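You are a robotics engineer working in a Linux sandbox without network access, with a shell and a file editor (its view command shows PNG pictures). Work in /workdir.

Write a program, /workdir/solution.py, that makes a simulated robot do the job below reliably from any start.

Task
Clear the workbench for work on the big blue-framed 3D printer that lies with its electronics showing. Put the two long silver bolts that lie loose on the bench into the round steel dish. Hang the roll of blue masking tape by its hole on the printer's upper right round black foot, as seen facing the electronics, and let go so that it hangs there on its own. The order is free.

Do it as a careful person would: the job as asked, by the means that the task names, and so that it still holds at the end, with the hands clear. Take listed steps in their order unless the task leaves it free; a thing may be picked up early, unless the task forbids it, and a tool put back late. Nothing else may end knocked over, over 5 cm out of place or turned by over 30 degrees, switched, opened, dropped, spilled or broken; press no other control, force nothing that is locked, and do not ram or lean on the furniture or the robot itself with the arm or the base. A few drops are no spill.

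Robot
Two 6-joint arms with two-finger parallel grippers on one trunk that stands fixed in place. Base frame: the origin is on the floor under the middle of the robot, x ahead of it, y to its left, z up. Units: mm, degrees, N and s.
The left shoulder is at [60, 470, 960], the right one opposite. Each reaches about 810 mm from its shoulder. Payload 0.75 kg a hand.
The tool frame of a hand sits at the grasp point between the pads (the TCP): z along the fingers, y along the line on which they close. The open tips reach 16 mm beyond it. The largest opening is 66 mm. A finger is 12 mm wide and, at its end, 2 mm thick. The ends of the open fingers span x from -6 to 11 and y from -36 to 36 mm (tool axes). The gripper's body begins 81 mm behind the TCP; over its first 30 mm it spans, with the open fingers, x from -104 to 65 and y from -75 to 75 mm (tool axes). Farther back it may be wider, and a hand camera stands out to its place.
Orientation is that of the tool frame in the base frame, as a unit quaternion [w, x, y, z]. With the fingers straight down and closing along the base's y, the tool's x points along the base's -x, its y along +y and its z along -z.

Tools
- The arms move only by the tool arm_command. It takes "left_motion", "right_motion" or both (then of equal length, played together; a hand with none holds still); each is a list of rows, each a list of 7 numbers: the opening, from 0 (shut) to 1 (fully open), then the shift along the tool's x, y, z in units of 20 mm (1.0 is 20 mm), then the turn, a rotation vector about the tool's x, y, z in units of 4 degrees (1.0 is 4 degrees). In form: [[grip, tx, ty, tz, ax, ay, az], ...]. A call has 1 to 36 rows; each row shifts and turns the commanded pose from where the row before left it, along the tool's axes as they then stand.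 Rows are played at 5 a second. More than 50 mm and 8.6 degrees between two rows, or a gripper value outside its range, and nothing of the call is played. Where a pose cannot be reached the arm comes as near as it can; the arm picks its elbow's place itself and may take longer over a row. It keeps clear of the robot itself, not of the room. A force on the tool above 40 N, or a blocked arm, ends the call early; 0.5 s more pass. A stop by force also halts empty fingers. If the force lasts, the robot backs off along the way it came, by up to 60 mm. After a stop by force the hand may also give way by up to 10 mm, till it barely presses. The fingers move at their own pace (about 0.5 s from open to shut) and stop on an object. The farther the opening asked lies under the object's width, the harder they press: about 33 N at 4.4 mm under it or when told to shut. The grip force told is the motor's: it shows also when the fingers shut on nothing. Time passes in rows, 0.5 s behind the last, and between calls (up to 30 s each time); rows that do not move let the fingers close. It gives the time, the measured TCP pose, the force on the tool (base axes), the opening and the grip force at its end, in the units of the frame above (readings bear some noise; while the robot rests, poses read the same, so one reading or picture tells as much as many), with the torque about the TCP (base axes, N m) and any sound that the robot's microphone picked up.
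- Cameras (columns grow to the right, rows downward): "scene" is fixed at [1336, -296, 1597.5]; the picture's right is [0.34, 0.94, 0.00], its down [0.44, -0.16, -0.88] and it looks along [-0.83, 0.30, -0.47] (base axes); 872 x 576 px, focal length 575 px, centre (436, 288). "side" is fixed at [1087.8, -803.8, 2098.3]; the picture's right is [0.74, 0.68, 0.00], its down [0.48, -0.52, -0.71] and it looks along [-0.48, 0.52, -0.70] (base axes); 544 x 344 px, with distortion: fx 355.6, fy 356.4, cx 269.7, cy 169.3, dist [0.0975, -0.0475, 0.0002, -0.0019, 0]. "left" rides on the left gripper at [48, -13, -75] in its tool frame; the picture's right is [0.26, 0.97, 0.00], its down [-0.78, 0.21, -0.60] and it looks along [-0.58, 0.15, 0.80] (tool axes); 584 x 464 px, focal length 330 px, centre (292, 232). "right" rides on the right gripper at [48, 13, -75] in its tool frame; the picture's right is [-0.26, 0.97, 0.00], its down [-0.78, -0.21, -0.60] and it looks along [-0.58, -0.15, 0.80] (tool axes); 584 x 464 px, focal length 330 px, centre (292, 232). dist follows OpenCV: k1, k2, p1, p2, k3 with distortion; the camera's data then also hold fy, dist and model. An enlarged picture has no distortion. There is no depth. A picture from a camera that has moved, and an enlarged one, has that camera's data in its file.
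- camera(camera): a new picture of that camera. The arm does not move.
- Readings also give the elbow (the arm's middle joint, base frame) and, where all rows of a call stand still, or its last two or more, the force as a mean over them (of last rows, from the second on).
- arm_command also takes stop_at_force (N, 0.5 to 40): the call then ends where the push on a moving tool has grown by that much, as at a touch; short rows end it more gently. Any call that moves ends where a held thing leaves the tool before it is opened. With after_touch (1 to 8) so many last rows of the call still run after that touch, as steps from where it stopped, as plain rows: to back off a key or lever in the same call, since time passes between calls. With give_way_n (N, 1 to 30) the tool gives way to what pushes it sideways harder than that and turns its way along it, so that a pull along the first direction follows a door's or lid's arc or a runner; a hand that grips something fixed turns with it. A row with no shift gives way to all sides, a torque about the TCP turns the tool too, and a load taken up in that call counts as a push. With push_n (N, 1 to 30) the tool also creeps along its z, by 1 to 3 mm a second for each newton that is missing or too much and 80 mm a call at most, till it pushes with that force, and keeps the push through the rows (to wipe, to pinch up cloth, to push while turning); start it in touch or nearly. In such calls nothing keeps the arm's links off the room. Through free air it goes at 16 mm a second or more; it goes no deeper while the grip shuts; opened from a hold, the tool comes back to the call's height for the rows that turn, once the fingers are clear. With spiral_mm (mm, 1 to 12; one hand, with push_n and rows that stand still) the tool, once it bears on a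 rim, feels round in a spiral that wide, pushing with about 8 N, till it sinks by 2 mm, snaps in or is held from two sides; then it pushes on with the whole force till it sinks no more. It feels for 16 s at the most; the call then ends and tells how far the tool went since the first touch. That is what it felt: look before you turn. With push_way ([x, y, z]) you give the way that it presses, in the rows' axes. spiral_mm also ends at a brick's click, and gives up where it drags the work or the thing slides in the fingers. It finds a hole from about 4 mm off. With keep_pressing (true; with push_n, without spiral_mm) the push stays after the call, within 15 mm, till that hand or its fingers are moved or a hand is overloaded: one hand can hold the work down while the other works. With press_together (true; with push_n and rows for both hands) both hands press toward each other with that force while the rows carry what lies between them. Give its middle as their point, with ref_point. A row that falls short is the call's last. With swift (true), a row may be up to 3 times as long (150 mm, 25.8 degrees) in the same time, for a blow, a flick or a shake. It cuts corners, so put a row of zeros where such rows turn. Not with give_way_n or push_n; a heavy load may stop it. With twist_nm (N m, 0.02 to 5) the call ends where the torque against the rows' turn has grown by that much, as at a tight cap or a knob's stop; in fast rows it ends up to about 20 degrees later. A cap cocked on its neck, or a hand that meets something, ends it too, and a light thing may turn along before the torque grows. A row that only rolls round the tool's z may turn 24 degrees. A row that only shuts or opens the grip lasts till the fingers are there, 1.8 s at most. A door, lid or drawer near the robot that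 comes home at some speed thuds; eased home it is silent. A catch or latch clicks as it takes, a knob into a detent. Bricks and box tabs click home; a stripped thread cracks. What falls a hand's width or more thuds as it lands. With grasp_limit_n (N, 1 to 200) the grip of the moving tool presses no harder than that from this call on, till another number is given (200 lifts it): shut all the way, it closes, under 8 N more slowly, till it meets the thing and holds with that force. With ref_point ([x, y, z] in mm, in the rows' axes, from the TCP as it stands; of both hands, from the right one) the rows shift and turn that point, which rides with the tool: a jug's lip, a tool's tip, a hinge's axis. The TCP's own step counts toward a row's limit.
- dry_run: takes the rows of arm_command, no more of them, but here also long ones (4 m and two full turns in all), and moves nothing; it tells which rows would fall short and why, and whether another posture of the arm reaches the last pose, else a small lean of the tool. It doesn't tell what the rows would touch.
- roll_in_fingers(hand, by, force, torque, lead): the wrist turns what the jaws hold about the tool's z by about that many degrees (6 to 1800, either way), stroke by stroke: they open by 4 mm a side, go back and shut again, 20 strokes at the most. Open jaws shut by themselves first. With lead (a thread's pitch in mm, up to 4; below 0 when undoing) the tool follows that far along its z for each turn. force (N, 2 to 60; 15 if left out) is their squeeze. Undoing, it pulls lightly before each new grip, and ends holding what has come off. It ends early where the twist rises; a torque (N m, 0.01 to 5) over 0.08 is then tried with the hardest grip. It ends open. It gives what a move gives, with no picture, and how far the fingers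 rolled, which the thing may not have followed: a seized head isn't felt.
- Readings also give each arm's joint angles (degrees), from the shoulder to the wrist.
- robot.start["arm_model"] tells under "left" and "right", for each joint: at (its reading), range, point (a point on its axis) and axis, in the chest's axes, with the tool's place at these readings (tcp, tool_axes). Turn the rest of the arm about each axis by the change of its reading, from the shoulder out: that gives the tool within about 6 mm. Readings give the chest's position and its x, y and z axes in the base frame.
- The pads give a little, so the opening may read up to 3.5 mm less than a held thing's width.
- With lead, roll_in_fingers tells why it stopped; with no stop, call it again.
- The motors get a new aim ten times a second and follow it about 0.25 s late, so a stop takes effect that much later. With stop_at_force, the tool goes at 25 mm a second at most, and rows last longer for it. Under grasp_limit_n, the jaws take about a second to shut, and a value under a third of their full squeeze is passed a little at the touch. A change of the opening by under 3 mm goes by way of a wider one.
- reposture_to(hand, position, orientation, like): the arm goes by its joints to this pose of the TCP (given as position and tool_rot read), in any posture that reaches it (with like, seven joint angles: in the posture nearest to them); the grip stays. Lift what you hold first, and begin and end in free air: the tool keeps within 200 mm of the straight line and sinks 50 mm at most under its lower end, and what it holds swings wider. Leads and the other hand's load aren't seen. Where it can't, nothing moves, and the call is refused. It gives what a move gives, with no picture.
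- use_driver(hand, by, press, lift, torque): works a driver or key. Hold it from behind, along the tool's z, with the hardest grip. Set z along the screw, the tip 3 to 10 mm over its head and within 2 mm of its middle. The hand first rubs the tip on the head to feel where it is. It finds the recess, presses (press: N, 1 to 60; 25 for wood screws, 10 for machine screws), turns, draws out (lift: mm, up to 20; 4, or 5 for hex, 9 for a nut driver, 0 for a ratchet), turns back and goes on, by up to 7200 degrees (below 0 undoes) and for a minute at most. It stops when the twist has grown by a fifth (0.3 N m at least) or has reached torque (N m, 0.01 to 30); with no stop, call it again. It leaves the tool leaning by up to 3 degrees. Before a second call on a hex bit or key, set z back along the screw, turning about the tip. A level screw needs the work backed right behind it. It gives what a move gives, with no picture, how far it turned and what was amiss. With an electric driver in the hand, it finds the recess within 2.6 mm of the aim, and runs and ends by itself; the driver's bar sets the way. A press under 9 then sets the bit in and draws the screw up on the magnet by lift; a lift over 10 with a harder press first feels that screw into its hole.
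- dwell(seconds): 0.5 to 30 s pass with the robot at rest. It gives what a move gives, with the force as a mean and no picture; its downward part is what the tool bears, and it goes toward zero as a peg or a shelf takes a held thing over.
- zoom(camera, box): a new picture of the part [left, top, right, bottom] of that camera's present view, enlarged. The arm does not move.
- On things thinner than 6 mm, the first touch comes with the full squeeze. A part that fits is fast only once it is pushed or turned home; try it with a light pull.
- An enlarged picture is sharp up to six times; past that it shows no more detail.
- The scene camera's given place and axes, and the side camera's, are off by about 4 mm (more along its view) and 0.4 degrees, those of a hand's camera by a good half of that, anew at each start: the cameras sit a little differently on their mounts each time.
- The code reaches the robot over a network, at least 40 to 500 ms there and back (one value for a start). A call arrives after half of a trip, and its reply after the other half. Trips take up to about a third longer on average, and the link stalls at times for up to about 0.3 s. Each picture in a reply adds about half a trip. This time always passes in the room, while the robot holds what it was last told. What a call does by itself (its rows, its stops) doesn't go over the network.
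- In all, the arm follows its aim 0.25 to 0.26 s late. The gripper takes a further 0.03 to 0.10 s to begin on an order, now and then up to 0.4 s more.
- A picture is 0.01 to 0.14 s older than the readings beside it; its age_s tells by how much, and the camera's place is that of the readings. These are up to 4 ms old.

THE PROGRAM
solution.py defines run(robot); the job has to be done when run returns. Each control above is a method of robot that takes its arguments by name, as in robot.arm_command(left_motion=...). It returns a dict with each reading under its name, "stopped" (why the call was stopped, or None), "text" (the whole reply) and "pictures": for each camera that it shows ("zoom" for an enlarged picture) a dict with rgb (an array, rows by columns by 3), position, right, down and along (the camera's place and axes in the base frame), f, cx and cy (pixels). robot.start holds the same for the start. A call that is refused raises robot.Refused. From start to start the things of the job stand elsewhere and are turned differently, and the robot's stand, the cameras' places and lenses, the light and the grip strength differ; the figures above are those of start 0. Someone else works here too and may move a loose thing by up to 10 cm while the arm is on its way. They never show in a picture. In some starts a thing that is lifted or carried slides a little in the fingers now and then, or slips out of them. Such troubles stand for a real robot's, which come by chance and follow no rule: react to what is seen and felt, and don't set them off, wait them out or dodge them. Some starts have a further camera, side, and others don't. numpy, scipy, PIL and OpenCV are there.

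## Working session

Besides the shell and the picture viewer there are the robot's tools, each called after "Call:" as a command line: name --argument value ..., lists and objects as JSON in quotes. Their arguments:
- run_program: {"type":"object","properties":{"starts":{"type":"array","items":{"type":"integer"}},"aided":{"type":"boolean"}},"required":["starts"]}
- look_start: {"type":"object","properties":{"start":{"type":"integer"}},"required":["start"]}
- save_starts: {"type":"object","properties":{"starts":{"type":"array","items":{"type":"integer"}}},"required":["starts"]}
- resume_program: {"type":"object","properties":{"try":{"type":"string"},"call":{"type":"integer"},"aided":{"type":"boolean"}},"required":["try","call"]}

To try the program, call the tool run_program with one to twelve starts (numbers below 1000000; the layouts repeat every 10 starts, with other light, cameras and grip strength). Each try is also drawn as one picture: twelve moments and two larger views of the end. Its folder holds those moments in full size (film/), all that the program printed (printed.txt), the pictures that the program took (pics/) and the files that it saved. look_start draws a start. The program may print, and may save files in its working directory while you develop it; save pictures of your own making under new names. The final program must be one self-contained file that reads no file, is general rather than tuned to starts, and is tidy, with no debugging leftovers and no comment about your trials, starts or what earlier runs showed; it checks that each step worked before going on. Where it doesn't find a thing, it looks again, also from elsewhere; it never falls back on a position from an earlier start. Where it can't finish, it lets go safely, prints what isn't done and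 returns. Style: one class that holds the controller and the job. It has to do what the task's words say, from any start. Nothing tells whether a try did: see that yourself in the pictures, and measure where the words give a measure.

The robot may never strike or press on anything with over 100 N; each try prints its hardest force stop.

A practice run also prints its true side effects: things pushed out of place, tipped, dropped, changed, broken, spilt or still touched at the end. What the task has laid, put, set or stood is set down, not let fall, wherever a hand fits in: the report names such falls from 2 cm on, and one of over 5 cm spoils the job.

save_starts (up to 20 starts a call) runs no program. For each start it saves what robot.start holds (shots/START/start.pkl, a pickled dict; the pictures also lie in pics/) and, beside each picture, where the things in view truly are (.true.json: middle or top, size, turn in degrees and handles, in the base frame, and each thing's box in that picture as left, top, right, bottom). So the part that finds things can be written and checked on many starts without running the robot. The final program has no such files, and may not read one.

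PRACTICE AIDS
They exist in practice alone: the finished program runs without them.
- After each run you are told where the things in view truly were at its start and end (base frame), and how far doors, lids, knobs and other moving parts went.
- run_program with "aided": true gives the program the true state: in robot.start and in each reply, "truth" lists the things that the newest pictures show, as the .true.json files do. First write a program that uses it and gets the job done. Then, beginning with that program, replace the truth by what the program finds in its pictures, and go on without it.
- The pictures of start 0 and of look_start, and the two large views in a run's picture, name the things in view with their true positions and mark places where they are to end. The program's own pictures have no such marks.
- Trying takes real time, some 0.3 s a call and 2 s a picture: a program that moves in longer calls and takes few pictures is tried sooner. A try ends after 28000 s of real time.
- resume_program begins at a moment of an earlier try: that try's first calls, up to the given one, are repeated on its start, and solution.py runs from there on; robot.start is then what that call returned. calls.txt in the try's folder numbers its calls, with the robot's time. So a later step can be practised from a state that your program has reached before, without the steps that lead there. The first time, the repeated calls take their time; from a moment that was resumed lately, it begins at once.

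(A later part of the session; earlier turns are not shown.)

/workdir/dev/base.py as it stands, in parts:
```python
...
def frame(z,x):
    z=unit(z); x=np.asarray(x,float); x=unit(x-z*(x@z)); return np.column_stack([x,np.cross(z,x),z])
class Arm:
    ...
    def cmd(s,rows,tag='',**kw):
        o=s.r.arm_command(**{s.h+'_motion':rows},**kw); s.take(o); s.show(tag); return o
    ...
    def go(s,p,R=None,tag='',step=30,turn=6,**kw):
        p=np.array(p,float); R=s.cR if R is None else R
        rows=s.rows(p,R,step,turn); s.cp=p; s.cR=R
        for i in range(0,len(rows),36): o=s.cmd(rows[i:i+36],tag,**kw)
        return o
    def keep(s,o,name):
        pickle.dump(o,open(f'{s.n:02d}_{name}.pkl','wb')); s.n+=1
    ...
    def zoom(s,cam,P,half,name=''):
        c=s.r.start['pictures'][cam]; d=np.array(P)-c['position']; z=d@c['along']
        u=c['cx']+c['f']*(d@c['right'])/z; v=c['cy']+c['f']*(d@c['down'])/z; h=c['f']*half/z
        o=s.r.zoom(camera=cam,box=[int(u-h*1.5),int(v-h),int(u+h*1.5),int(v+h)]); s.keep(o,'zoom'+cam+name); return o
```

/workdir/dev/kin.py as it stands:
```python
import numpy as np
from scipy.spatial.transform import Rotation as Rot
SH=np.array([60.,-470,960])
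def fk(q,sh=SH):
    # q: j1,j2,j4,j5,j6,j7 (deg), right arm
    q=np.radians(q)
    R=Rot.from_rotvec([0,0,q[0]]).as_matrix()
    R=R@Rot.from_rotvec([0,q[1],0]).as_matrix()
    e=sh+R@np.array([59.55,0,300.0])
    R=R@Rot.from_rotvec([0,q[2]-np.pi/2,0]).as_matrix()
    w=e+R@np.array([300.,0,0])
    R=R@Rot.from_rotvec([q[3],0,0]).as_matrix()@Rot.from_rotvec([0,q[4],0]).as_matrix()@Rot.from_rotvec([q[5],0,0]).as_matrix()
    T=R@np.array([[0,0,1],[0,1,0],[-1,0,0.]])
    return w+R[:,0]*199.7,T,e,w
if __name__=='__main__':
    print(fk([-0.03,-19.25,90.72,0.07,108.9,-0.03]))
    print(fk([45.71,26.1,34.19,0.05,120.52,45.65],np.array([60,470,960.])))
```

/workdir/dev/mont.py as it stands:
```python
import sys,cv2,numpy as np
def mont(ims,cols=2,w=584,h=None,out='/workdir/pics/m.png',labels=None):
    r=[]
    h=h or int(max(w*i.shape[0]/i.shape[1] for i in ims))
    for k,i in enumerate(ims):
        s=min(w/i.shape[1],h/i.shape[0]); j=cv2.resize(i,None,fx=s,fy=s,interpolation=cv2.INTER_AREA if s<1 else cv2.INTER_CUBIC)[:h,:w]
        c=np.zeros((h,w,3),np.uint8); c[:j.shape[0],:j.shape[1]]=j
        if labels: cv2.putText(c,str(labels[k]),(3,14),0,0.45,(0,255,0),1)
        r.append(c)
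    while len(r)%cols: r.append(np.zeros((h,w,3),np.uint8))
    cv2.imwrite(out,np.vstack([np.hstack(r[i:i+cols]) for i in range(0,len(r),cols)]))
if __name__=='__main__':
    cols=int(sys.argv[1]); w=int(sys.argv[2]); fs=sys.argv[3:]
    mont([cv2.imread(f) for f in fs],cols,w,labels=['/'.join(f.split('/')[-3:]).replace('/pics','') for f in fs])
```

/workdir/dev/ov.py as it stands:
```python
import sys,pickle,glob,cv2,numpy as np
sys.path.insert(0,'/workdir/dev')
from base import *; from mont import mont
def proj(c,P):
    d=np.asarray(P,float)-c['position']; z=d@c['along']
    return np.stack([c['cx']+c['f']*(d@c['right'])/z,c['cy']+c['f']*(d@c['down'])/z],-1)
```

View /workdir/pics/m.png

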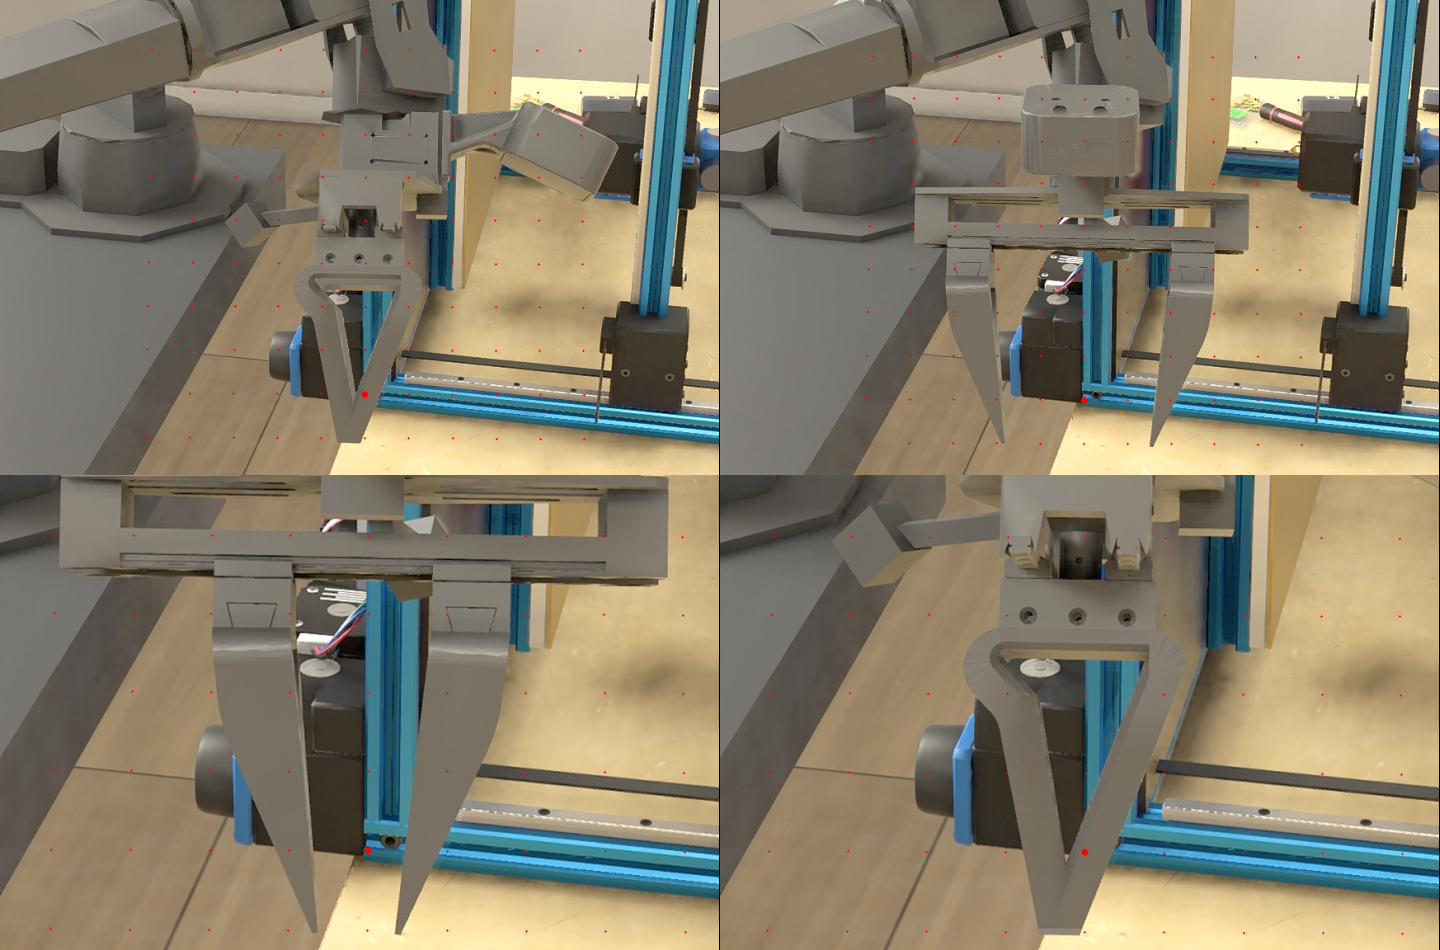

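```bash
cd /workdir/dev; cat >> kin.py <<'E'
L1=np.hypot(59.55,300); L2=300.; A1=np.arctan2(59.55,300)
def ik(p,T):
    w=p-T[:,2]*199.7-SH
    q1=np.arctan2(w[1],w[0]); r=np.hypot(w[0],w[1]); d=np.linalg.norm(w)
    if d>L1+L2: return d,None
    bend=np.pi-np.arccos((L1**2+L2**2-d*d)/(2*L1*L2))
    q2=np.arctan2(r,w[2])-np.arccos((L1**2+d*d-L2**2)/(2*L1*d))-A1
    q4=bend+A1
    R=Rot.from_rotvec([0,0,q1]).as_matrix()@Rot.from_rotvec([0,q2+q4-np.pi/2,0]).as_matrix()
    W=R.T@T@np.array([[0,0,1],[0,1,0],[-1,0,0.]]).T
    a,b,c=Rot.from_matrix(W).as_euler('XYX')
    return d,np.degrees([q1,q2,q4,a,b,c])
E
cat > t1.py <<'E'
from kin import *; from base import *
for name,tape,F in [('L0',(570,-100),(288,91)),('L1',(570,-50),(288,141)),('L5',(620,-100),(339,91)),('L7',(620,0),(338,191))]:
  for al in (40,):
    s,c=np.sin(np.radians(al)),np.cos(np.radians(al))
    for az in (0,20,40,60,80):
        u=np.array([np.cos(np.radians(az)),np.sin(np.radians(az)),0]); up=np.array([0,0,1.])
        R=frame(s*u-c*up,up)
        p=np.array([*tape,866.])-47*R[:,1]-10*u
        print(name,'pick',al,az,*ik(p,R))
    R=frame([c,s,0],[-s,c,0])
    for back in (80,40,0):
        p=np.array([F[0]-12.5-back,F[1]-10,1215]); print(name,'hang',back,*ik(p,R))
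    p=np.array([F[0]-12.5-50,F[1]-10,1100]); print(name,'below',*ik(p,R))
E
python3 t1.py; python3 - <<'E'
import pickle,numpy as np
# mast foot from two scene views
def ray(i,u,v):
    c=pickle.load(open(f'/workdir/shots/{i}/start.pkl','rb'))['pictures']['scene']
    d=c['along']+c['right']*(u-c['cx'])/c['f']+c['down']*(v-c['cy'])/c['f']; return c['position'],d/np.linalg.norm(d)
def tri(rs):
    A=sum(np.eye(3)-np.outer(d,d) for p,d in rs); b=sum((np.eye(3)-np.outer(d,d))@p for p,d in rs); return np.linalg.solve(A,b)
print(tri([ray(0,361,271),ray(19,206,345),ray(4,213,349)]))
print(tri([ray(0,347,70),ray(19,146,92),ray(4,146,103)]))
E
```

```text
L0 pick 40 0 561.6763642801043 [  48.3   51.    55.3  -37.9   51.4 -113.4]
L0 pick 40 20 520.07528738819 [  45.2   41.7   73.   -31.2   32.  -133. ]
L0 pick 40 40 493.69200786402774 [  40.3   36.9   82.1   -0.5   21.  -179.3]
L0 pick 40 60 488.3306705218799 [ 34.4  35.9  83.8  36.4  27.9 126.8]
L0 pick 40 80 505.29048204043687 [ 28.8  38.9  78.2  45.2  44.9 100.9]
L0 hang 80 493.91408868853506 [  92.4   12.7   82.   -93.6   52.5 -174.1]
L0 hang 40 494.11820547492204 [  86.9   12.7   81.9  -94.4   47.1 -173.6]
L0 hang 0 497.5484649343102 [  81.6   13.5   80.8  -94.9   41.8 -173.5]
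L0 below 445.3957593955902 [  88.3   18.3   96.6 -110.5   52.9 -148.2]
L1 pick 40 0 599.7335559987589 [  51.5   65.1   27.5  -33.9   64.3 -119.8]
L1 pick 40 20 556.4732778020245 [  48.9   49.6   57.8  -28.9   39.9 -134.1]
L1 pick 40 40 527.1985365645396 [  44.5   43.1   70.3   -6.4   26.8 -170.9]
L1 pick 40 60 518.0097590741054 [ 39.   41.3  73.7  27.7  29.8 139.1]
L1 pick 40 80 531.0445896138443 [ 33.6  43.9  68.8  41.   45.2 109.7]
L1 hang 80 537.3217457348863 [ 92.1  23.2  66.3 -89.6  52.1 179.3]
L1 hang 40 537.509378910096 [ 87.3  23.3  66.2 -89.5  47.3 179.2]
L1 hang 0 540.664411990514 [ 82.5  24.1  64.9 -88.9  42.5 178.5]
L1 below 493.09321017646784 [  88.5   27.1   82.3 -106.4   51.3 -154.8]
L5 pick 40 0 595.9394848686201 [  44.7   62.8   32.   -31.9   58.7 -124.9]
L5 pick 40 20 556.2092973599034 [  41.6   49.6   57.9  -23.2   36.8 -144.2]
L5 pick 40 40 532.5517317654151 [ 36.8  44.2  68.2   4.4  27.7 173.6]
L5 pick 40 60 530.0738534316156 [ 31.3  43.7  69.2  32.4  35.2 129.8]
L5 pick 40 80 549.3516153155147 [ 26.3  47.9  61.1  40.8  52.4 106. ]
L5 hang 80 494.74161066698076 [  85.5   12.9   81.7  -94.5   45.6 -173.5]
L5 hang 40 499.0500328645311 [  80.1   13.9   80.3  -95.    40.3 -173.5]
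L5 hang 0 506.49048291041044 [  75.    15.6   77.8  -94.9   35.1 -174.1]
L5 below 449.7282699674402 [  81.5   19.1   95.4 -115.1   47.  -145.5]
L7 pick 40 0 669.7341783315798 None
L7 pick 40 20 626.6874748877937 None
L7 pick 40 40 597.5151409464839 [  44.5   63.7   30.3   -4.    46.2 -173.7]
L7 pick 40 60 587.9734888063999 [ 39.7  59.2  39.1  18.4  45.  150.9]
L7 pick 40 80 600.1391231079041 [ 34.9  65.3  27.   31.3  61.  126. ]
L7 hang 80 582.4347880621999 [ 86.4  37.   43.2 -80.8  47.2 166.6]
L7 hang 40 586.0306786523986 [ 82.1  38.4  40.6 -78.1  43.2 163.9]
L7 hang 0 592.3121054803136 [ 77.8  41.3  35.5 -73.6  39.8 159. ]
L7 below 544.6618564096518 [  83.2   38.2   63.2 -101.8   44.4 -163.7]
[-229.1909939    18.28914191  818.25134036]
[-225.54423832   17.15230538 1402.48897852]
```

```bash
cd /workdir; python3 - <<'E'
k=open('dev/kin.py').read()
k=k[:k.index("if __name__")]+k[k.index("L1=np.hypot"):]
b=open('dev/base.py').read()
extra='''
def rel_rows(poses,g):
    out=[]
    for (p0,R0),(p1,R1) in zip(poses,poses[1:]):
        out.append([float(v) for v in (g,*(R0.T@(p1-p0)/20),*(np.degrees(Rot.from_matrix(R0.T@R1).as_rotvec())/4))])
    return out
def swing(a,p,R,tag=''):
    p=np.array(p,float)
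    q0=ik(a.cp,a.cR)[1]; q1=ik(p,R)[1]
    n=2
    while True:
        poses=[fk(q0+(q1-q0)*t)[:2] for t in np.linspace(0,1,n+1)]
        rows=rel_rows(poses,a.g); r=np.array(rows)
        if np.linalg.norm(r[:,1:4],axis=1).max()<1.6 and np.linalg.norm(r[:,4:],axis=1).max()<1.9: break
        n+=1
    a.cp=p;a.cR=R
    for i in range(0,len(rows),36): a.cmd(rows[i:i+36],tag)
def hd(az): return np.array([np.cos(np.radians(az)),np.sin(np.radians(az)),0])
UP=np.array([0,0,1.])
def lean(az,al,flip=False):
    u=hd(az); return frame(np.sin(np.radians(al))*u-np.cos(np.radians(al))*UP,u if flip else -u)
def azim(p): return np.degrees(np.arctan2(p[1]-SH[1],p[0]-SH[0]))
def snap(a,name):
    o=a.r.camera(camera='right'); o['p']=a.p.copy(); o['R']=a.R.copy(); o['q']=a.o['right_joint angles']; o['w']=a.o['right_grip_width']; a.keep(o,name); return o
'''
open('dev/base2.py','w').write(b+k+extra)
E
cat dev/base2.py > solution.py; cat >> solution.py <<'E'
def run(robot):
    import sys
    out=sys.stdout; sys.stdout=open('log.txt','w')
    a=Arm(robot); T=robot.start['truth']
    get=lambda n:[t for t in T if t['name']==n]
    tape=np.array(get('masking tape')[0]['centre']); dish=np.array(get('bolt dish')[0]['centre'])
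    a.zoom('scene',[490,-280,845],130,'bolts'); a.zoom('scene',(tape+dish)/2,110,'dish'); a.zoom('scene',tape+[-282,191,424],70,'foot')
    swing(a,[380,-330,1080],lean(20,0),'survey'); snap(a,'survey')
    for b in get('40 mm M5 bolt'):
        c=np.array(b['centre']); az=azim(c); yaw=az+(b['yaw']-az+90)%180-90
        R=lean(yaw,15); a.g=0.4
        swing(a,c+[0,0,130],R,'high'); snap(a,'bolthigh')
        a.go(c+[0,0,50],R,'low'); snap(a,'boltlow')
        a.go(c+[0,0,130],R,'high')
    R=lean(azim(dish),25); swing(a,dish+[0,0,120]-hd(azim(dish))*30,R,'dish'); snap(a,'dishhigh')
    a.go(dish+[0,0,60],R,'dish'); snap(a,'dishlow'); a.go(dish+[0,0,120]-hd(azim(dish))*30,R,'dish')
    az=azim(tape)+22; R=lean(az,40,True); a.g=0.55
    p=np.array([*tape[:2],866.])-47*R[:,1]-10*hd(az)
    swing(a,[450,-250,1080],lean(az+60,10),'mid')
    swing(a,p+[0,0,150]+30*R[:,1],R,'tape'); snap(a,'tapehigh')
    a.go(p+[0,0,55],R,'tape'); snap(a,'tapelow')
    a.go(p+[0,0,150]+30*R[:,1],R,'tape')
    F=tape+[-282,191,424]
    al=np.radians(40); phi=-20 if tape[1]<-20 else -3
    Q=Rot.from_rotvec([np.radians(phi),0,0]).as_matrix()
    R=Q@frame([np.cos(al),np.sin(al),0],[-np.sin(al),np.cos(al),0])
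    p=F+[-12.5,0,-19]+Q@np.array([0,-10,-47.])
    swing(a,p+[-40,-200,-40],Rot.from_rotvec([np.radians(-25),0,0]).as_matrix()@R,'pre')
    a.go(p+[-120,-10,10],R,'h120'); snap(a,'foot120')
    a.go(p+[-70,0,10],R,'h70'); snap(a,'foot70')
    a.go(p+[-35,0,10],R,'h35'); snap(a,'foot35')
    sys.stdout.flush(); sys.stdout=out
E
```

```text
(no output)
```

Call:
run_program --starts '[5,7]' --aided true

```text
start 5: the program ran to its end; ended at 38 s after 33 calls; force stops 0; side effects: none; picture: runs/005_start5/film.png
truly, at the start (base frame, mm): 40 mm M5 bolt middle [475.0, -329.0, 849.0], turned 76.0 degrees; bolt dish middle [660.0, -280.0, 866.0], turned -90.0 degrees; 40 mm M5 bolt middle [480.0, -294.0, 849.0], turned -140.0 degrees; masking tape middle [620.0, -100.0, 857.0], turned -90.0 degrees; belt end middle [571.0, 585.0, 909.0], turned to 0.0 degrees (shut 0.0, open 85.0); precision screwdriver middle [521.0, 635.0, 853.0], turned -39.0 degrees; jumper bag middle [443.0, 683.0, 848.0], turned -90.0 degrees; hex driver middle [577.0, 692.0, 856.0], turned 10.0 degrees; rubber foot middle [339.0, 509.0, 868.0], turned -90.0 degrees; terminal cover middle [386.0, 379.0, 1156.0], turned -90.0 degrees; stepper driver middle [385.0, 346.0, 1046.0], turned -90.0 degrees; stepper driver middle [385.0, 346.0, 1062.0], turned -90.0 degrees; hex driver middle [702.0, 725.0, 855.0], turned -4.0 degrees; stepper driver middle [385.0, 346.0, 1077.0], turned -90.0 degrees; stepper driver middle [385.0, 346.0, 1092.0], turned -90.0 degrees; stepper driver middle [385.0, 346.0, 1108.0], turned -90.0 degrees
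truly, at the end (base frame, mm): 40 mm M5 bolt middle [475.0, -329.0, 849.0], turned 76.0 degrees; bolt dish middle [660.0, -280.0, 866.0], turned -90.0 degrees; 40 mm M5 bolt middle [480.0, -294.0, 849.0], turned -140.0 degrees; masking tape middle [659.0, -44.0, 857.0], turned -89.0 degrees; rubber foot middle [338.0, 92.0, 1281.0], turned -90.0 degrees; upper right motor pulley middle [377.0, 140.0, 1296.0], turned to -0.0 degrees (shut 0.0, open 360.0); belt end middle [571.0, 585.0, 909.0], turned to 0.0 degrees (shut 0.0, open 85.0); printer power switch middle [384.0, 178.0, 1307.0], turned to -11.0 degrees (shut -11.0, open 11.0); precision screwdriver middle [521.0, 635.0, 853.0], turned -39.0 degrees; jumper bag middle [443.0, 683.0, 848.0], turned -90.0 degrees; hex driver middle [577.0, 692.0, 856.0], turned 10.0 degrees; supply screw guard middle [385.0, 234.0, 1114.0], turned -90.0 degrees; rubber foot middle [339.0, 509.0, 868.0], turned -90.0 degrees; belt end middle [569.0, 22.0, 1267.0], turned to -0.0 degrees (shut 0.0, open 85.0); terminal cover middle [386.0, 379.0, 1156.0], turned -90.0 degrees; stepper driver middle [385.0, 346.0, 1046.0], turned -90.0 degrees
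truly, parts that move: belt end turns from 0 (shut) to 85 (open) degrees: 0 at the start, 0 to 0 on the way, 0 at the end; belt end turns from 0 (shut) to 85 (open) degrees: 0 at the start, 0 to 0 on the way, 0 at the end; belt end turns from 0 (shut) to 85 (open) degrees: -0 at the start, -0 to -0 on the way, -0 at the end; printer power switch turns from -11 (shut) to 11 (open) degrees: -11 at the start, -11 to -11 on the way, -11 at the end; upper right motor pulley turns from 0 (shut) to 360 (open) degrees: -0 at the start, -0 to -0 on the way, -0 at the end; belt end turns from 0 (shut) to 85 (open) degrees: -0 at the start, -0 to -0 on the way, -0 at the end

start 7: the program crashed; ended at 25 s after 21 calls; force stops 0; side effects: none; picture: runs/005_start7/film.png
truly, at the start (base frame, mm): 40 mm M5 bolt middle [487.0, -319.0, 849.0], turned 179.0 degrees; bolt dish middle [660.0, -180.0, 866.0], turned -90.0 degrees; 40 mm M5 bolt middle [450.0, -211.0, 849.0], turned 40.0 degrees; masking tape middle [620.0, 0.0, 857.0], turned -90.0 degrees; rubber foot middle [338.0, 608.0, 1281.0], turned -90.0 degrees; jumper bag middle [443.0, 783.0, 848.0], turned -90.0 degrees; belt end middle [569.0, 685.0, 909.0], turned to 0.0 degrees (shut 0.0, open 85.0); precision screwdriver middle [521.0, 735.0, 853.0], turned -39.0 degrees; rubber foot middle [338.0, 608.0, 868.0], turned -90.0 degrees; stepper driver middle [384.0, 446.0, 1139.0], turned -90.0 degrees; stepper driver middle [384.0, 446.0, 1123.0], turned -90.0 degrees; hex driver middle [577.0, 792.0, 856.0], turned 10.0 degrees; stepper driver middle [384.0, 446.0, 1108.0], turned -90.0 degrees; stepper driver middle [384.0, 446.0, 1092.0], turned -90.0 degrees; stepper driver middle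 [384.0, 446.0, 1077.0], turned -90.0 degrees; stepper driver middle [384.0, 446.0, 1062.0], turned -90.0 degrees
truly, at the end (base frame, mm): 40 mm M5 bolt middle [535.0, -281.0, 849.0], turned -178.0 degrees; bolt dish middle [660.0, -180.0, 866.0], turned -90.0 degrees; 40 mm M5 bolt middle [450.0, -211.0, 849.0], turned 40.0 degrees; masking tape middle [620.0, 0.0, 857.0], turned -90.0 degrees; rubber foot middle [338.0, 608.0, 1281.0], turned -90.0 degrees; 20 mm M5 bolt middle [638.0, -193.0, 863.0], turned -102.0 degrees; 16 mm M5 bolt middle [638.0, -160.0, 863.0], turned -110.0 degrees; 20 mm M5 bolt middle [659.0, -193.0, 863.0], turned -86.0 degrees; 16 mm M5 bolt middle [658.0, -161.0, 863.0], turned -94.0 degrees; 20 mm M5 bolt middle [679.0, -192.0, 863.0], turned -70.0 degrees; 16 mm M5 bolt middle [677.0, -161.0, 863.0], turned -78.0 degrees; jumper bag middle [443.0, 783.0, 848.0], turned -90.0 degrees; belt end middle [569.0, 685.0, 909.0], turned to 0.0 degrees (shut 0.0, open 85.0); precision screwdriver middle [521.0, 735.0, 853.0], turned -39.0 degrees; mains connector middle [700.0, -340.0, 853.0], turned 0.0 degrees; rubber foot middle [338.0, 608.0, 868.0], turned -90.0 degrees
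truly, parts that move: belt end turns from 0 (shut) to 85 (open) degrees: 0 at the start, 0 to 0 on the way, 0 at the end
Traceback (most recent call last):
  File "solution.py", line 110, in run
    swing(a,p+[0,0,150]+30*R[:,1],R,'tape'); snap(a,'tapehigh')
    ~~~~~^^^^^^^^^^^^^^^^^^^^^^^^^^^^^^^^^^
  File "solution.py", line 78, in swing
    poses=[fk(q0+(q1-q0)*t)[:2] for t in np.linspace(0,1,n+1)]
                  ~~^~~
TypeError: unsupported operand type(s) for -: 'NoneType' and 'float'
```

```bash
cd /workdir/runs/005_start5; ls pics/*.png | tr '\n' ' '; cut -c1-170 log.txt; cd pics; python3 /workdir/dev/mont.py 4 438 $(ls *_zoom.png) $(ls *_right.png | tail -n +2)
```

```text
pics/000_left.png pics/000_right.png pics/000_scene.png pics/000_side.png pics/001_zoom.png pics/002_zoom.png pics/003_zoom.png pics/005_right.png pics/007_right.png pics/010_right.png pics/013_right.png pics/015_right.png pics/019_right.png pics/021_right.png pics/027_right.png pics/029_right.png pics/034_right.png pics/036_right.png pics/038_right.png survey t 2.4 p [ 376.  -333.7 1078.8] p-cmd [-4.  -3.7 -1.2] rot [-0.5  0.3 -0.1] F [-11.4, -6.5, -7.3] w 65.8 0.0 q [23.6, -2.5, 0.0, 89.5, -0.4, 93.6, 3.6] None []
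high t 4.9 p [ 474.5 -328.2  982.9] p-cmd [-0.5  0.8  3.9] rot [-0.4 -0.3  0.1] F [2.0, 0.5, 7.3] w 26.0 0.0 q [13.1, 11.6, 0.0, 91.1, 13.6, 70.6, -66.9] None []
low t 6.2 p [ 476.9 -328.5  902.2] p-cmd [1.9 0.5 3.2] rot [-0.3 -0.4  0.2] F [2.7, 1.3, 5.9] w 26.0 0.0 q [12.9, 17.1, 0.0, 99.5, 15.4, 57.2, -71.0] None []
high t 7.5 p [ 473.8 -328.7  961.2] p-cmd [ -1.2   0.3 -17.8] rot [-0.7  1.9  0.3] F [-0.9, 0.4, -9.3] w 26.0 0.1 q [12.9, 13.9, 0.0, 91.9, 14.0, 69.9, -67.6] None []
high t 9.1 p [ 481.4 -294.8  965.8] p-cmd [  1.4  -0.8 -13.2] rot [-0.9  1.6  0.2] F [17.9, 6.6, 1.5] w 26.0 0.0 q [20.5, 12.8, 0.0, 92.5, 5.3, 62.5, -21.6] None []
low t 10.4 p [ 482.6 -294.7  903. ] p-cmd [ 2.6 -0.7  4. ] rot [-0.4 -0.4 -0.2] F [3.1, 0.6, 5.9] w 26.0 0.0 q [20.6, 16.1, 0.0, 100.8, 5.9, 48.8, -22.7] None []
high t 11.7 p [ 479.1 -294.6  960. ] p-cmd [ -0.9  -0.6 -19. ] rot [-1.   1.9  0.2] F [0.1, 0.5, -8.6] w 26.0 0.1 q [20.7, 12.8, 0.0, 93.5, 5.2, 61.7, -21.4] None []
dish t 13.5 p [ 629.5 -288.6  983.1] p-cmd [-1.9  0.5 -2.9] rot [-0.3  0.5  0.5] F [-22.9, -6.2, -6.2] w 26.0 0.0 q [17.6, 33.6, 0.0, 58.8, 0.2, 63.3, -0.6] None []
dish t 14.8 p [ 658.1 -281.3  923.4] p-cmd [-1.9 -1.3 -2.6] rot [-0.6  0.9  0.3] F [-23.8, -6.7, -1.6] w 26.0 0.1 q [17.5, 43.0, 0.0, 53.3, -0.1, 59.9, -0.4] None []
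dish t 16.1 p [ 633.8 -288.6  964.1] p-cmd [  2.4   0.5 -21.9] rot [-0.8  1.9  0.1] F [26.7, 7.7, 0.7] w 26.0 0.0 q [17.6, 36.0, 0.0, 57.8, -0.1, 63.2, -0.2] None []
mid t 19.7 p [ 455.3 -249.5 1064.3] p-cmd [  5.3   0.5 -15.7] rot [-1.1  1.5 -0.5] F [9.5, 3.1, -0.4] w 36.1 0.1 q [24.9, 20.3, 0.0, 61.9, 9.7, 99.4, -88.4] None []
tape t 26.9 p [ 599.  -101.3 1012.4] p-cmd [-1.3 -2.7 -3.6] rot [-1.1  0.3  0.2] F [-14.6, -8.4, -1.8] w 36.1 0.1 q [29.6, 39.8, 0.0, 47.2, 18.7, 58.2, 148.8] None []
tape t 28.4 p [578.3 -82.2 920.5] p-cmd [ 2.7 -0.6 -0.5] rot [-0.5  0.1 -0. ] F [6.3, 3.7, 5.5] w 36.1 0.1 q [32.5, 39.9, 0.0, 65.0, 22.5, 39.8, 144.2] None []
tape t 29.9 p [ 598.1  -98.2 1008.1] p-cmd [-2.2  0.4 -7.9] rot [-0.7  0.3  0.2] F [-22.0, -11.6, -6.3] w 36.1 0.1 q [29.8, 39.9, 0.0, 48.1, 19.1, 57.1, 148.7] None []
pre t 33.7 p [ 287.5 -129.6 1173.1] p-cmd [ 2.   4.9 -8.2] rot [-1.1  0.5 -0.5] F [2.1, 13.1, 8.0] w 36.1 0.0 q [73.7, -18.0, 0.0, 107.4, -52.1, 50.9, 115.0] None []
h120 t 35.9 p [ 204.3   54.2 1223.6] p-cmd [-1.2 -1.3 -7.7] rot [-1.4 -0.4  0.2] F [2.0, -16.1, -8.0] w 36.1 0.0 q [91.2, 8.9, 0.0, 76.9, -70.7, 55.6, 148.3] None []
h70 t 37.0 p [ 252.7   64.4 1225.4] p-cmd [-2.8 -1.1 -5.9] rot [-1.  -0.3 -0.3] F [-2.1, -18.0, -7.9] w 36.1 0.2 q [84.6, 11.5, 0.0, 73.0, -67.9, 50.0, 144.6] None []
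h35 t 38.1 p [ 288.3   65.2 1225.1] p-cmd [-2.2 -0.3 -6.2] rot [-0.9 -0.2 -0.4] F [-4.5, -18.5, -9.1] w 36.1 0.1 q [79.8, 12.8, 0.0, 71.3, -65.1, 45.8, 141.5] None []
```

View /workdir/pics/m.png

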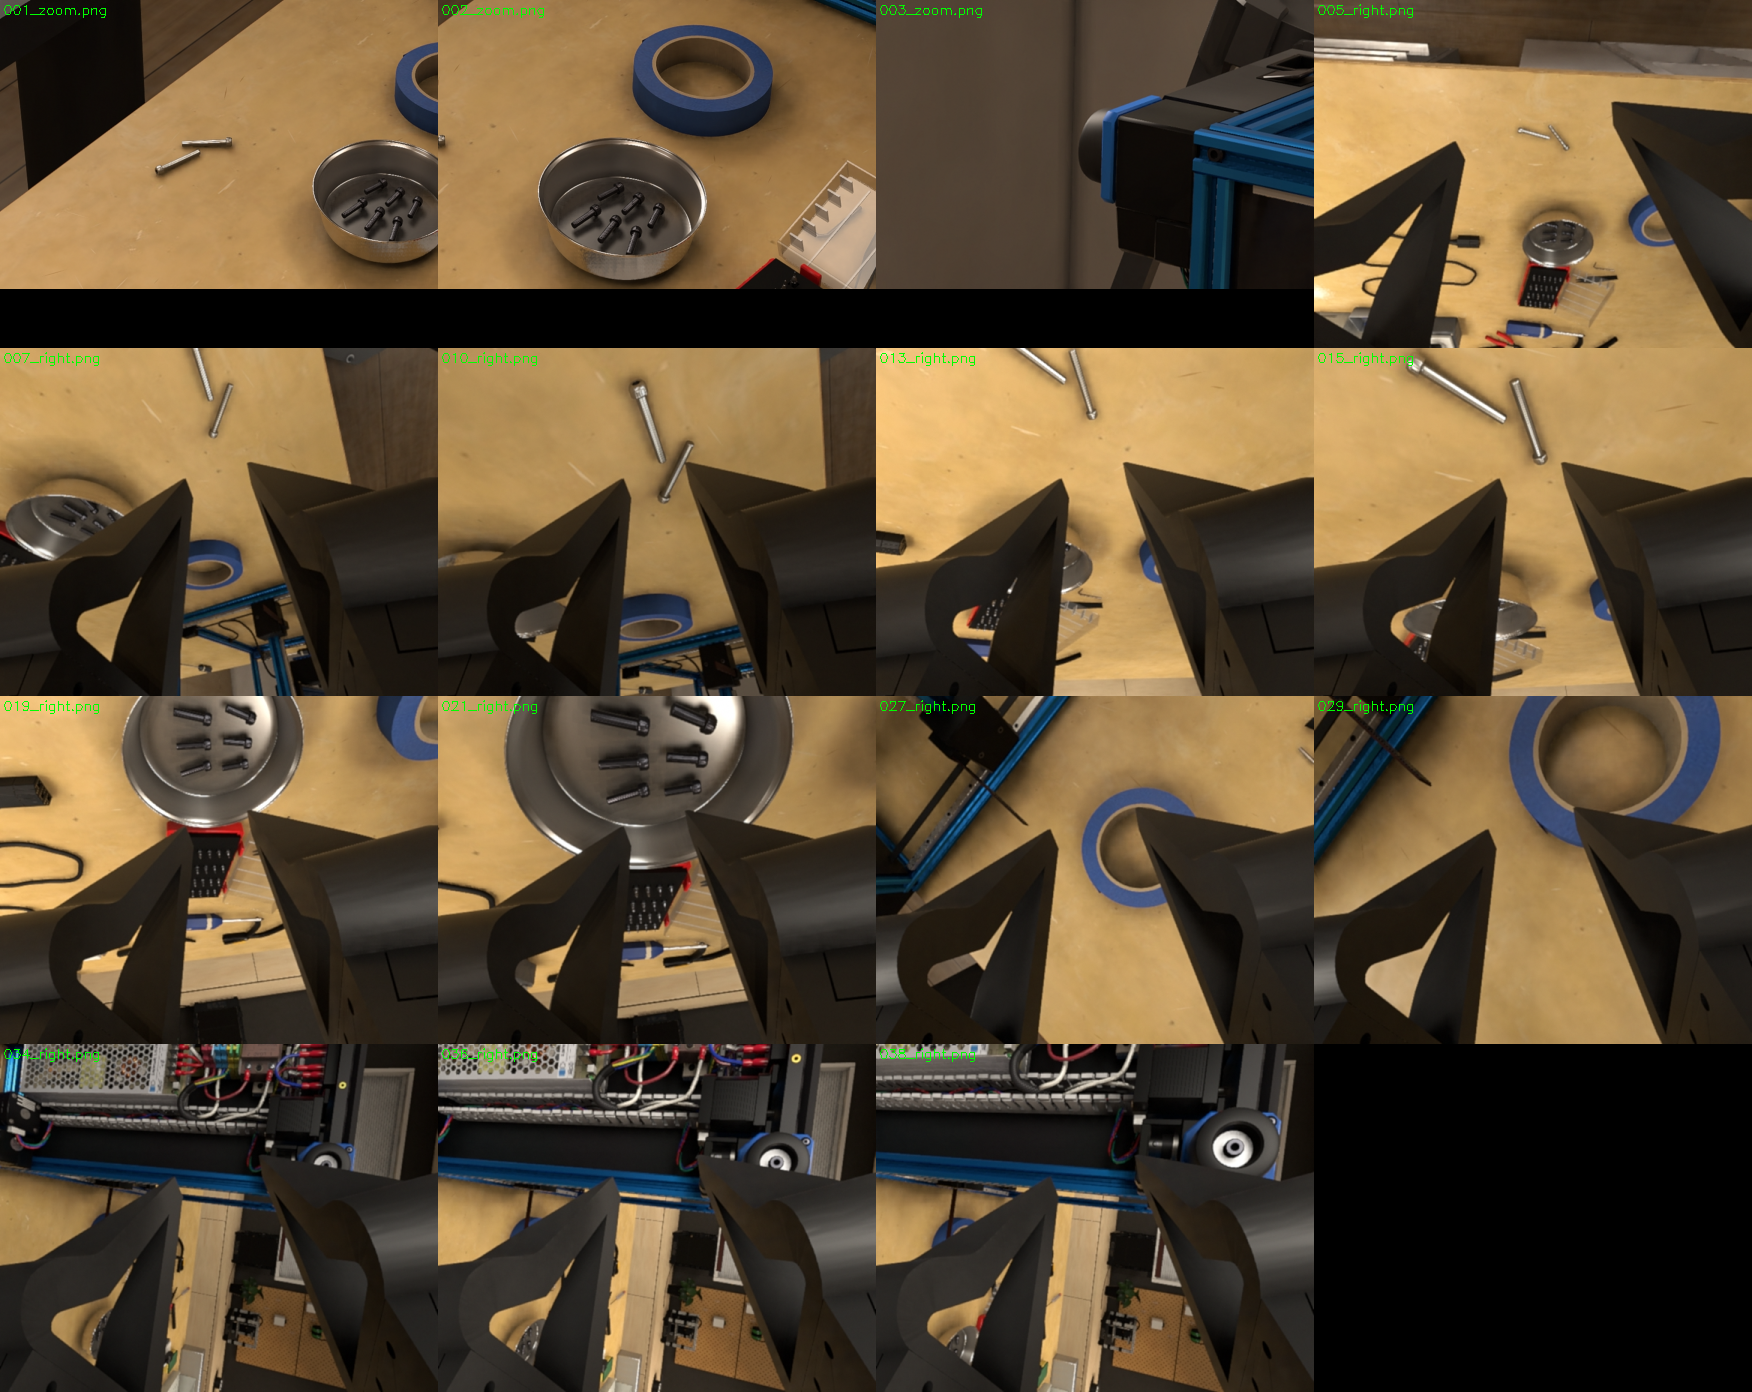

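```bash
cd /workdir; cat >> dev/ov.py <<'E'
def circle(c,r,ax=2,n=60):
    t=np.linspace(0,2*np.pi,n); e=np.eye(3); a,b=[e[i] for i in range(3) if i!=ax]
    return np.array(c)+r*(np.cos(t)[:,None]*a+np.sin(t)[:,None]*b)
def poly(im,c,P,col=(0,0,255)):
    if ((np.asarray(P)-c['position'])@c['along']).min()<10: return
    cv2.polylines(im,[np.clip(proj(c,P)*16,-1e6,1e6).astype(np.int32)],False,col,1,cv2.LINE_AA,4)
def draw_truth(im,c,T):
    for t in T:
        p=np.array(t['centre'])
        if t['name']=='masking tape' and t['tilt']<10: poly(im,c,circle([p[0],p[1],870],56)); poly(im,c,circle([p[0],p[1],870],38))
        if t['name']=='bolt dish': poly(im,c,circle([p[0],p[1],887],59))
        if t['name']=='rubber foot': poly(im,c,circle(p+[-8.5,0,0],17,0)); poly(im,c,circle(p+[8.5,0,0],19,0))
        if 'M5 bolt' in t['name']:
            d=np.array([np.cos(np.radians(t['yaw'])),np.sin(np.radians(t['yaw'])),0])*t['size'][0]/2; poly(im,c,np.array([p-d,p+d]),(0,255,0))
E
cd runs/005_start5; python3 - <<'E'
import sys; sys.path.insert(0,'/workdir/dev')
from ov import *
ims=[];lab=[]
for f in sorted(glob.glob('*.pkl')):
    o=pickle.load(open(f,'rb')); c=list(o['pictures'].values())[0]
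    if not any(k in f for k in ['survey','04_','05_','dishhigh','tapehigh','foot35']): continue
    im=c['rgb'][...,::-1].copy(); draw_truth(im,c,o['truth']); ims.append(im); lab.append(f)
mont(ims,3,584,labels=lab)
E
```

```text
(no output)
```

View /workdir/pics/m.png

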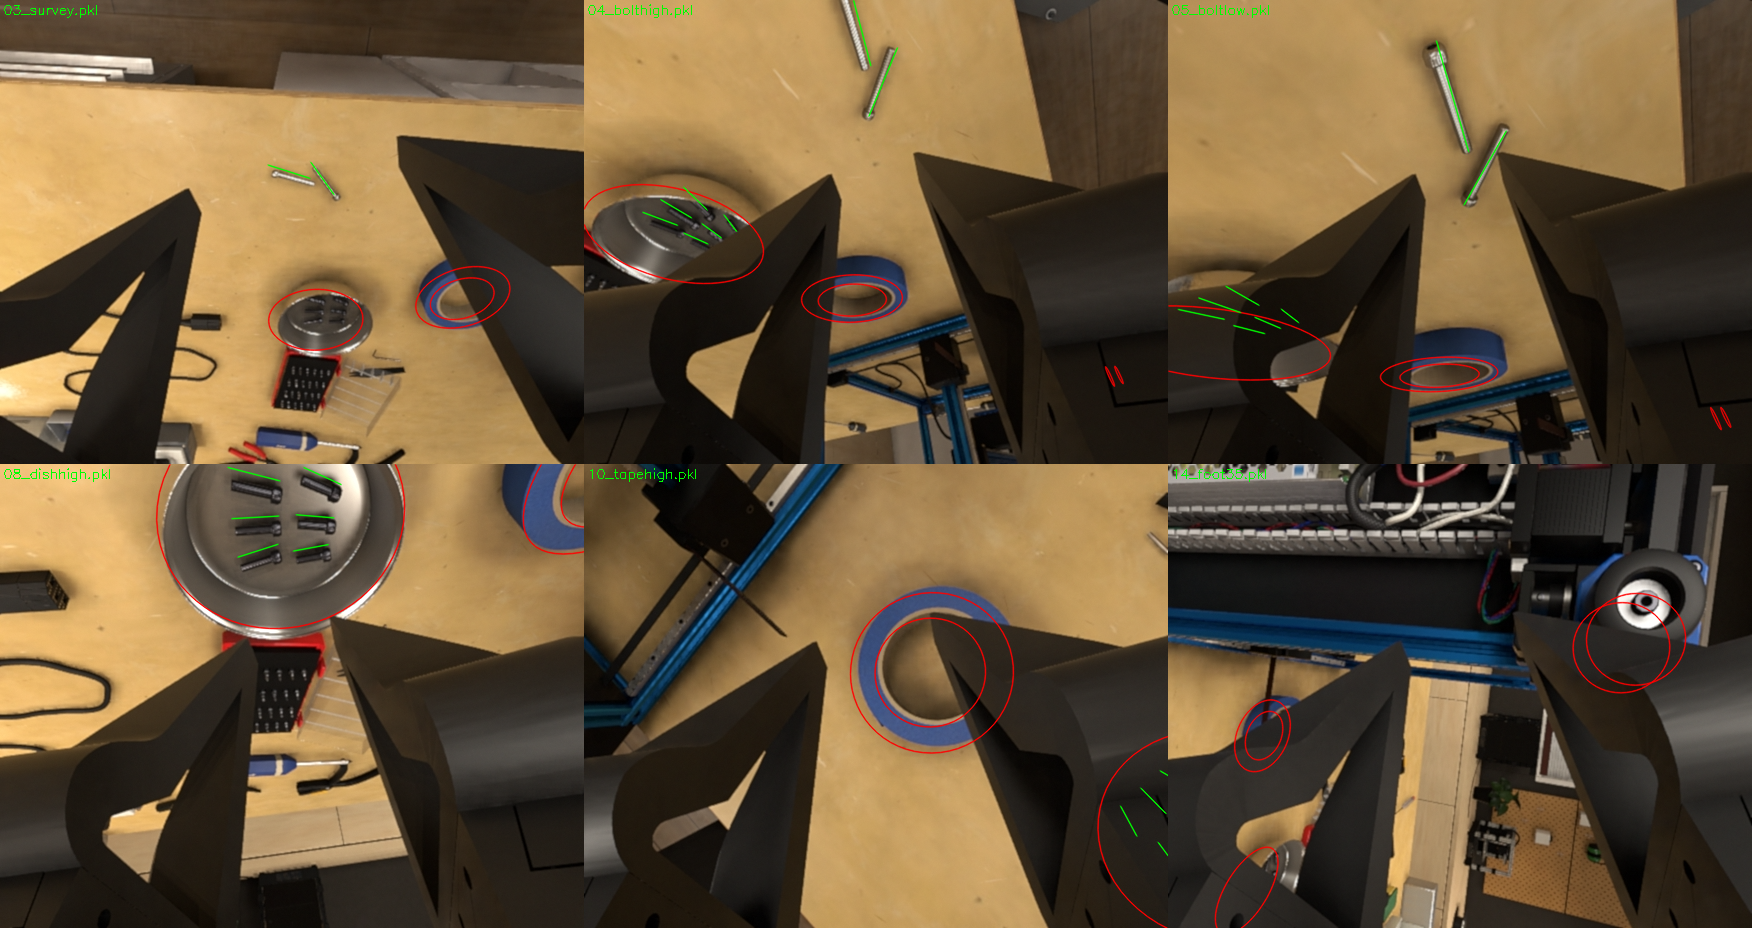

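```bash
cd /workdir; cat > dev/t2.py <<'E'
import sys; sys.path.insert(0,'/workdir/dev')
from ov import *
def ortho(c,z,x0,x1,y0,y1,res):
    X,Y=np.meshgrid(np.arange(x0,x1,res),np.arange(y0,y1,res),indexing='ij')
    uv=proj(c,np.stack([X,Y,0*X+z],-1)).astype(np.float32)
    return cv2.remap(c['rgb'],uv[...,0],uv[...,1],cv2.INTER_LINEAR)
ims=[]
for i in [1,7,10,13,16]:
    s=pickle.load(open(f'shots/{i}/start.pkl','rb'))
    o=ortho(s['pictures']['scene'],848,300,800,-620,150,1.0)
    f=o.astype(np.float32)+8
    ch=np.log(f[...,2]/f[...,0]); bg=cv2.medianBlur(o,31).astype(np.float32)+8; cb=np.log(bg[...,2]/bg[...,0])
    g=np.clip((ch-cb)/np.maximum(-cb,0.2),0,1)
    d=np.clip(np.log(bg[...,0]/f[...,0]),0,1)
    ims+= [o[...,::-1],(np.dstack([g,g,g])*255).astype(np.uint8),(np.dstack([d,d,d])*255).astype(np.uint8)]
mont(ims,3,500)
E
python3 dev/t2.py
```

```text
(no output)
```

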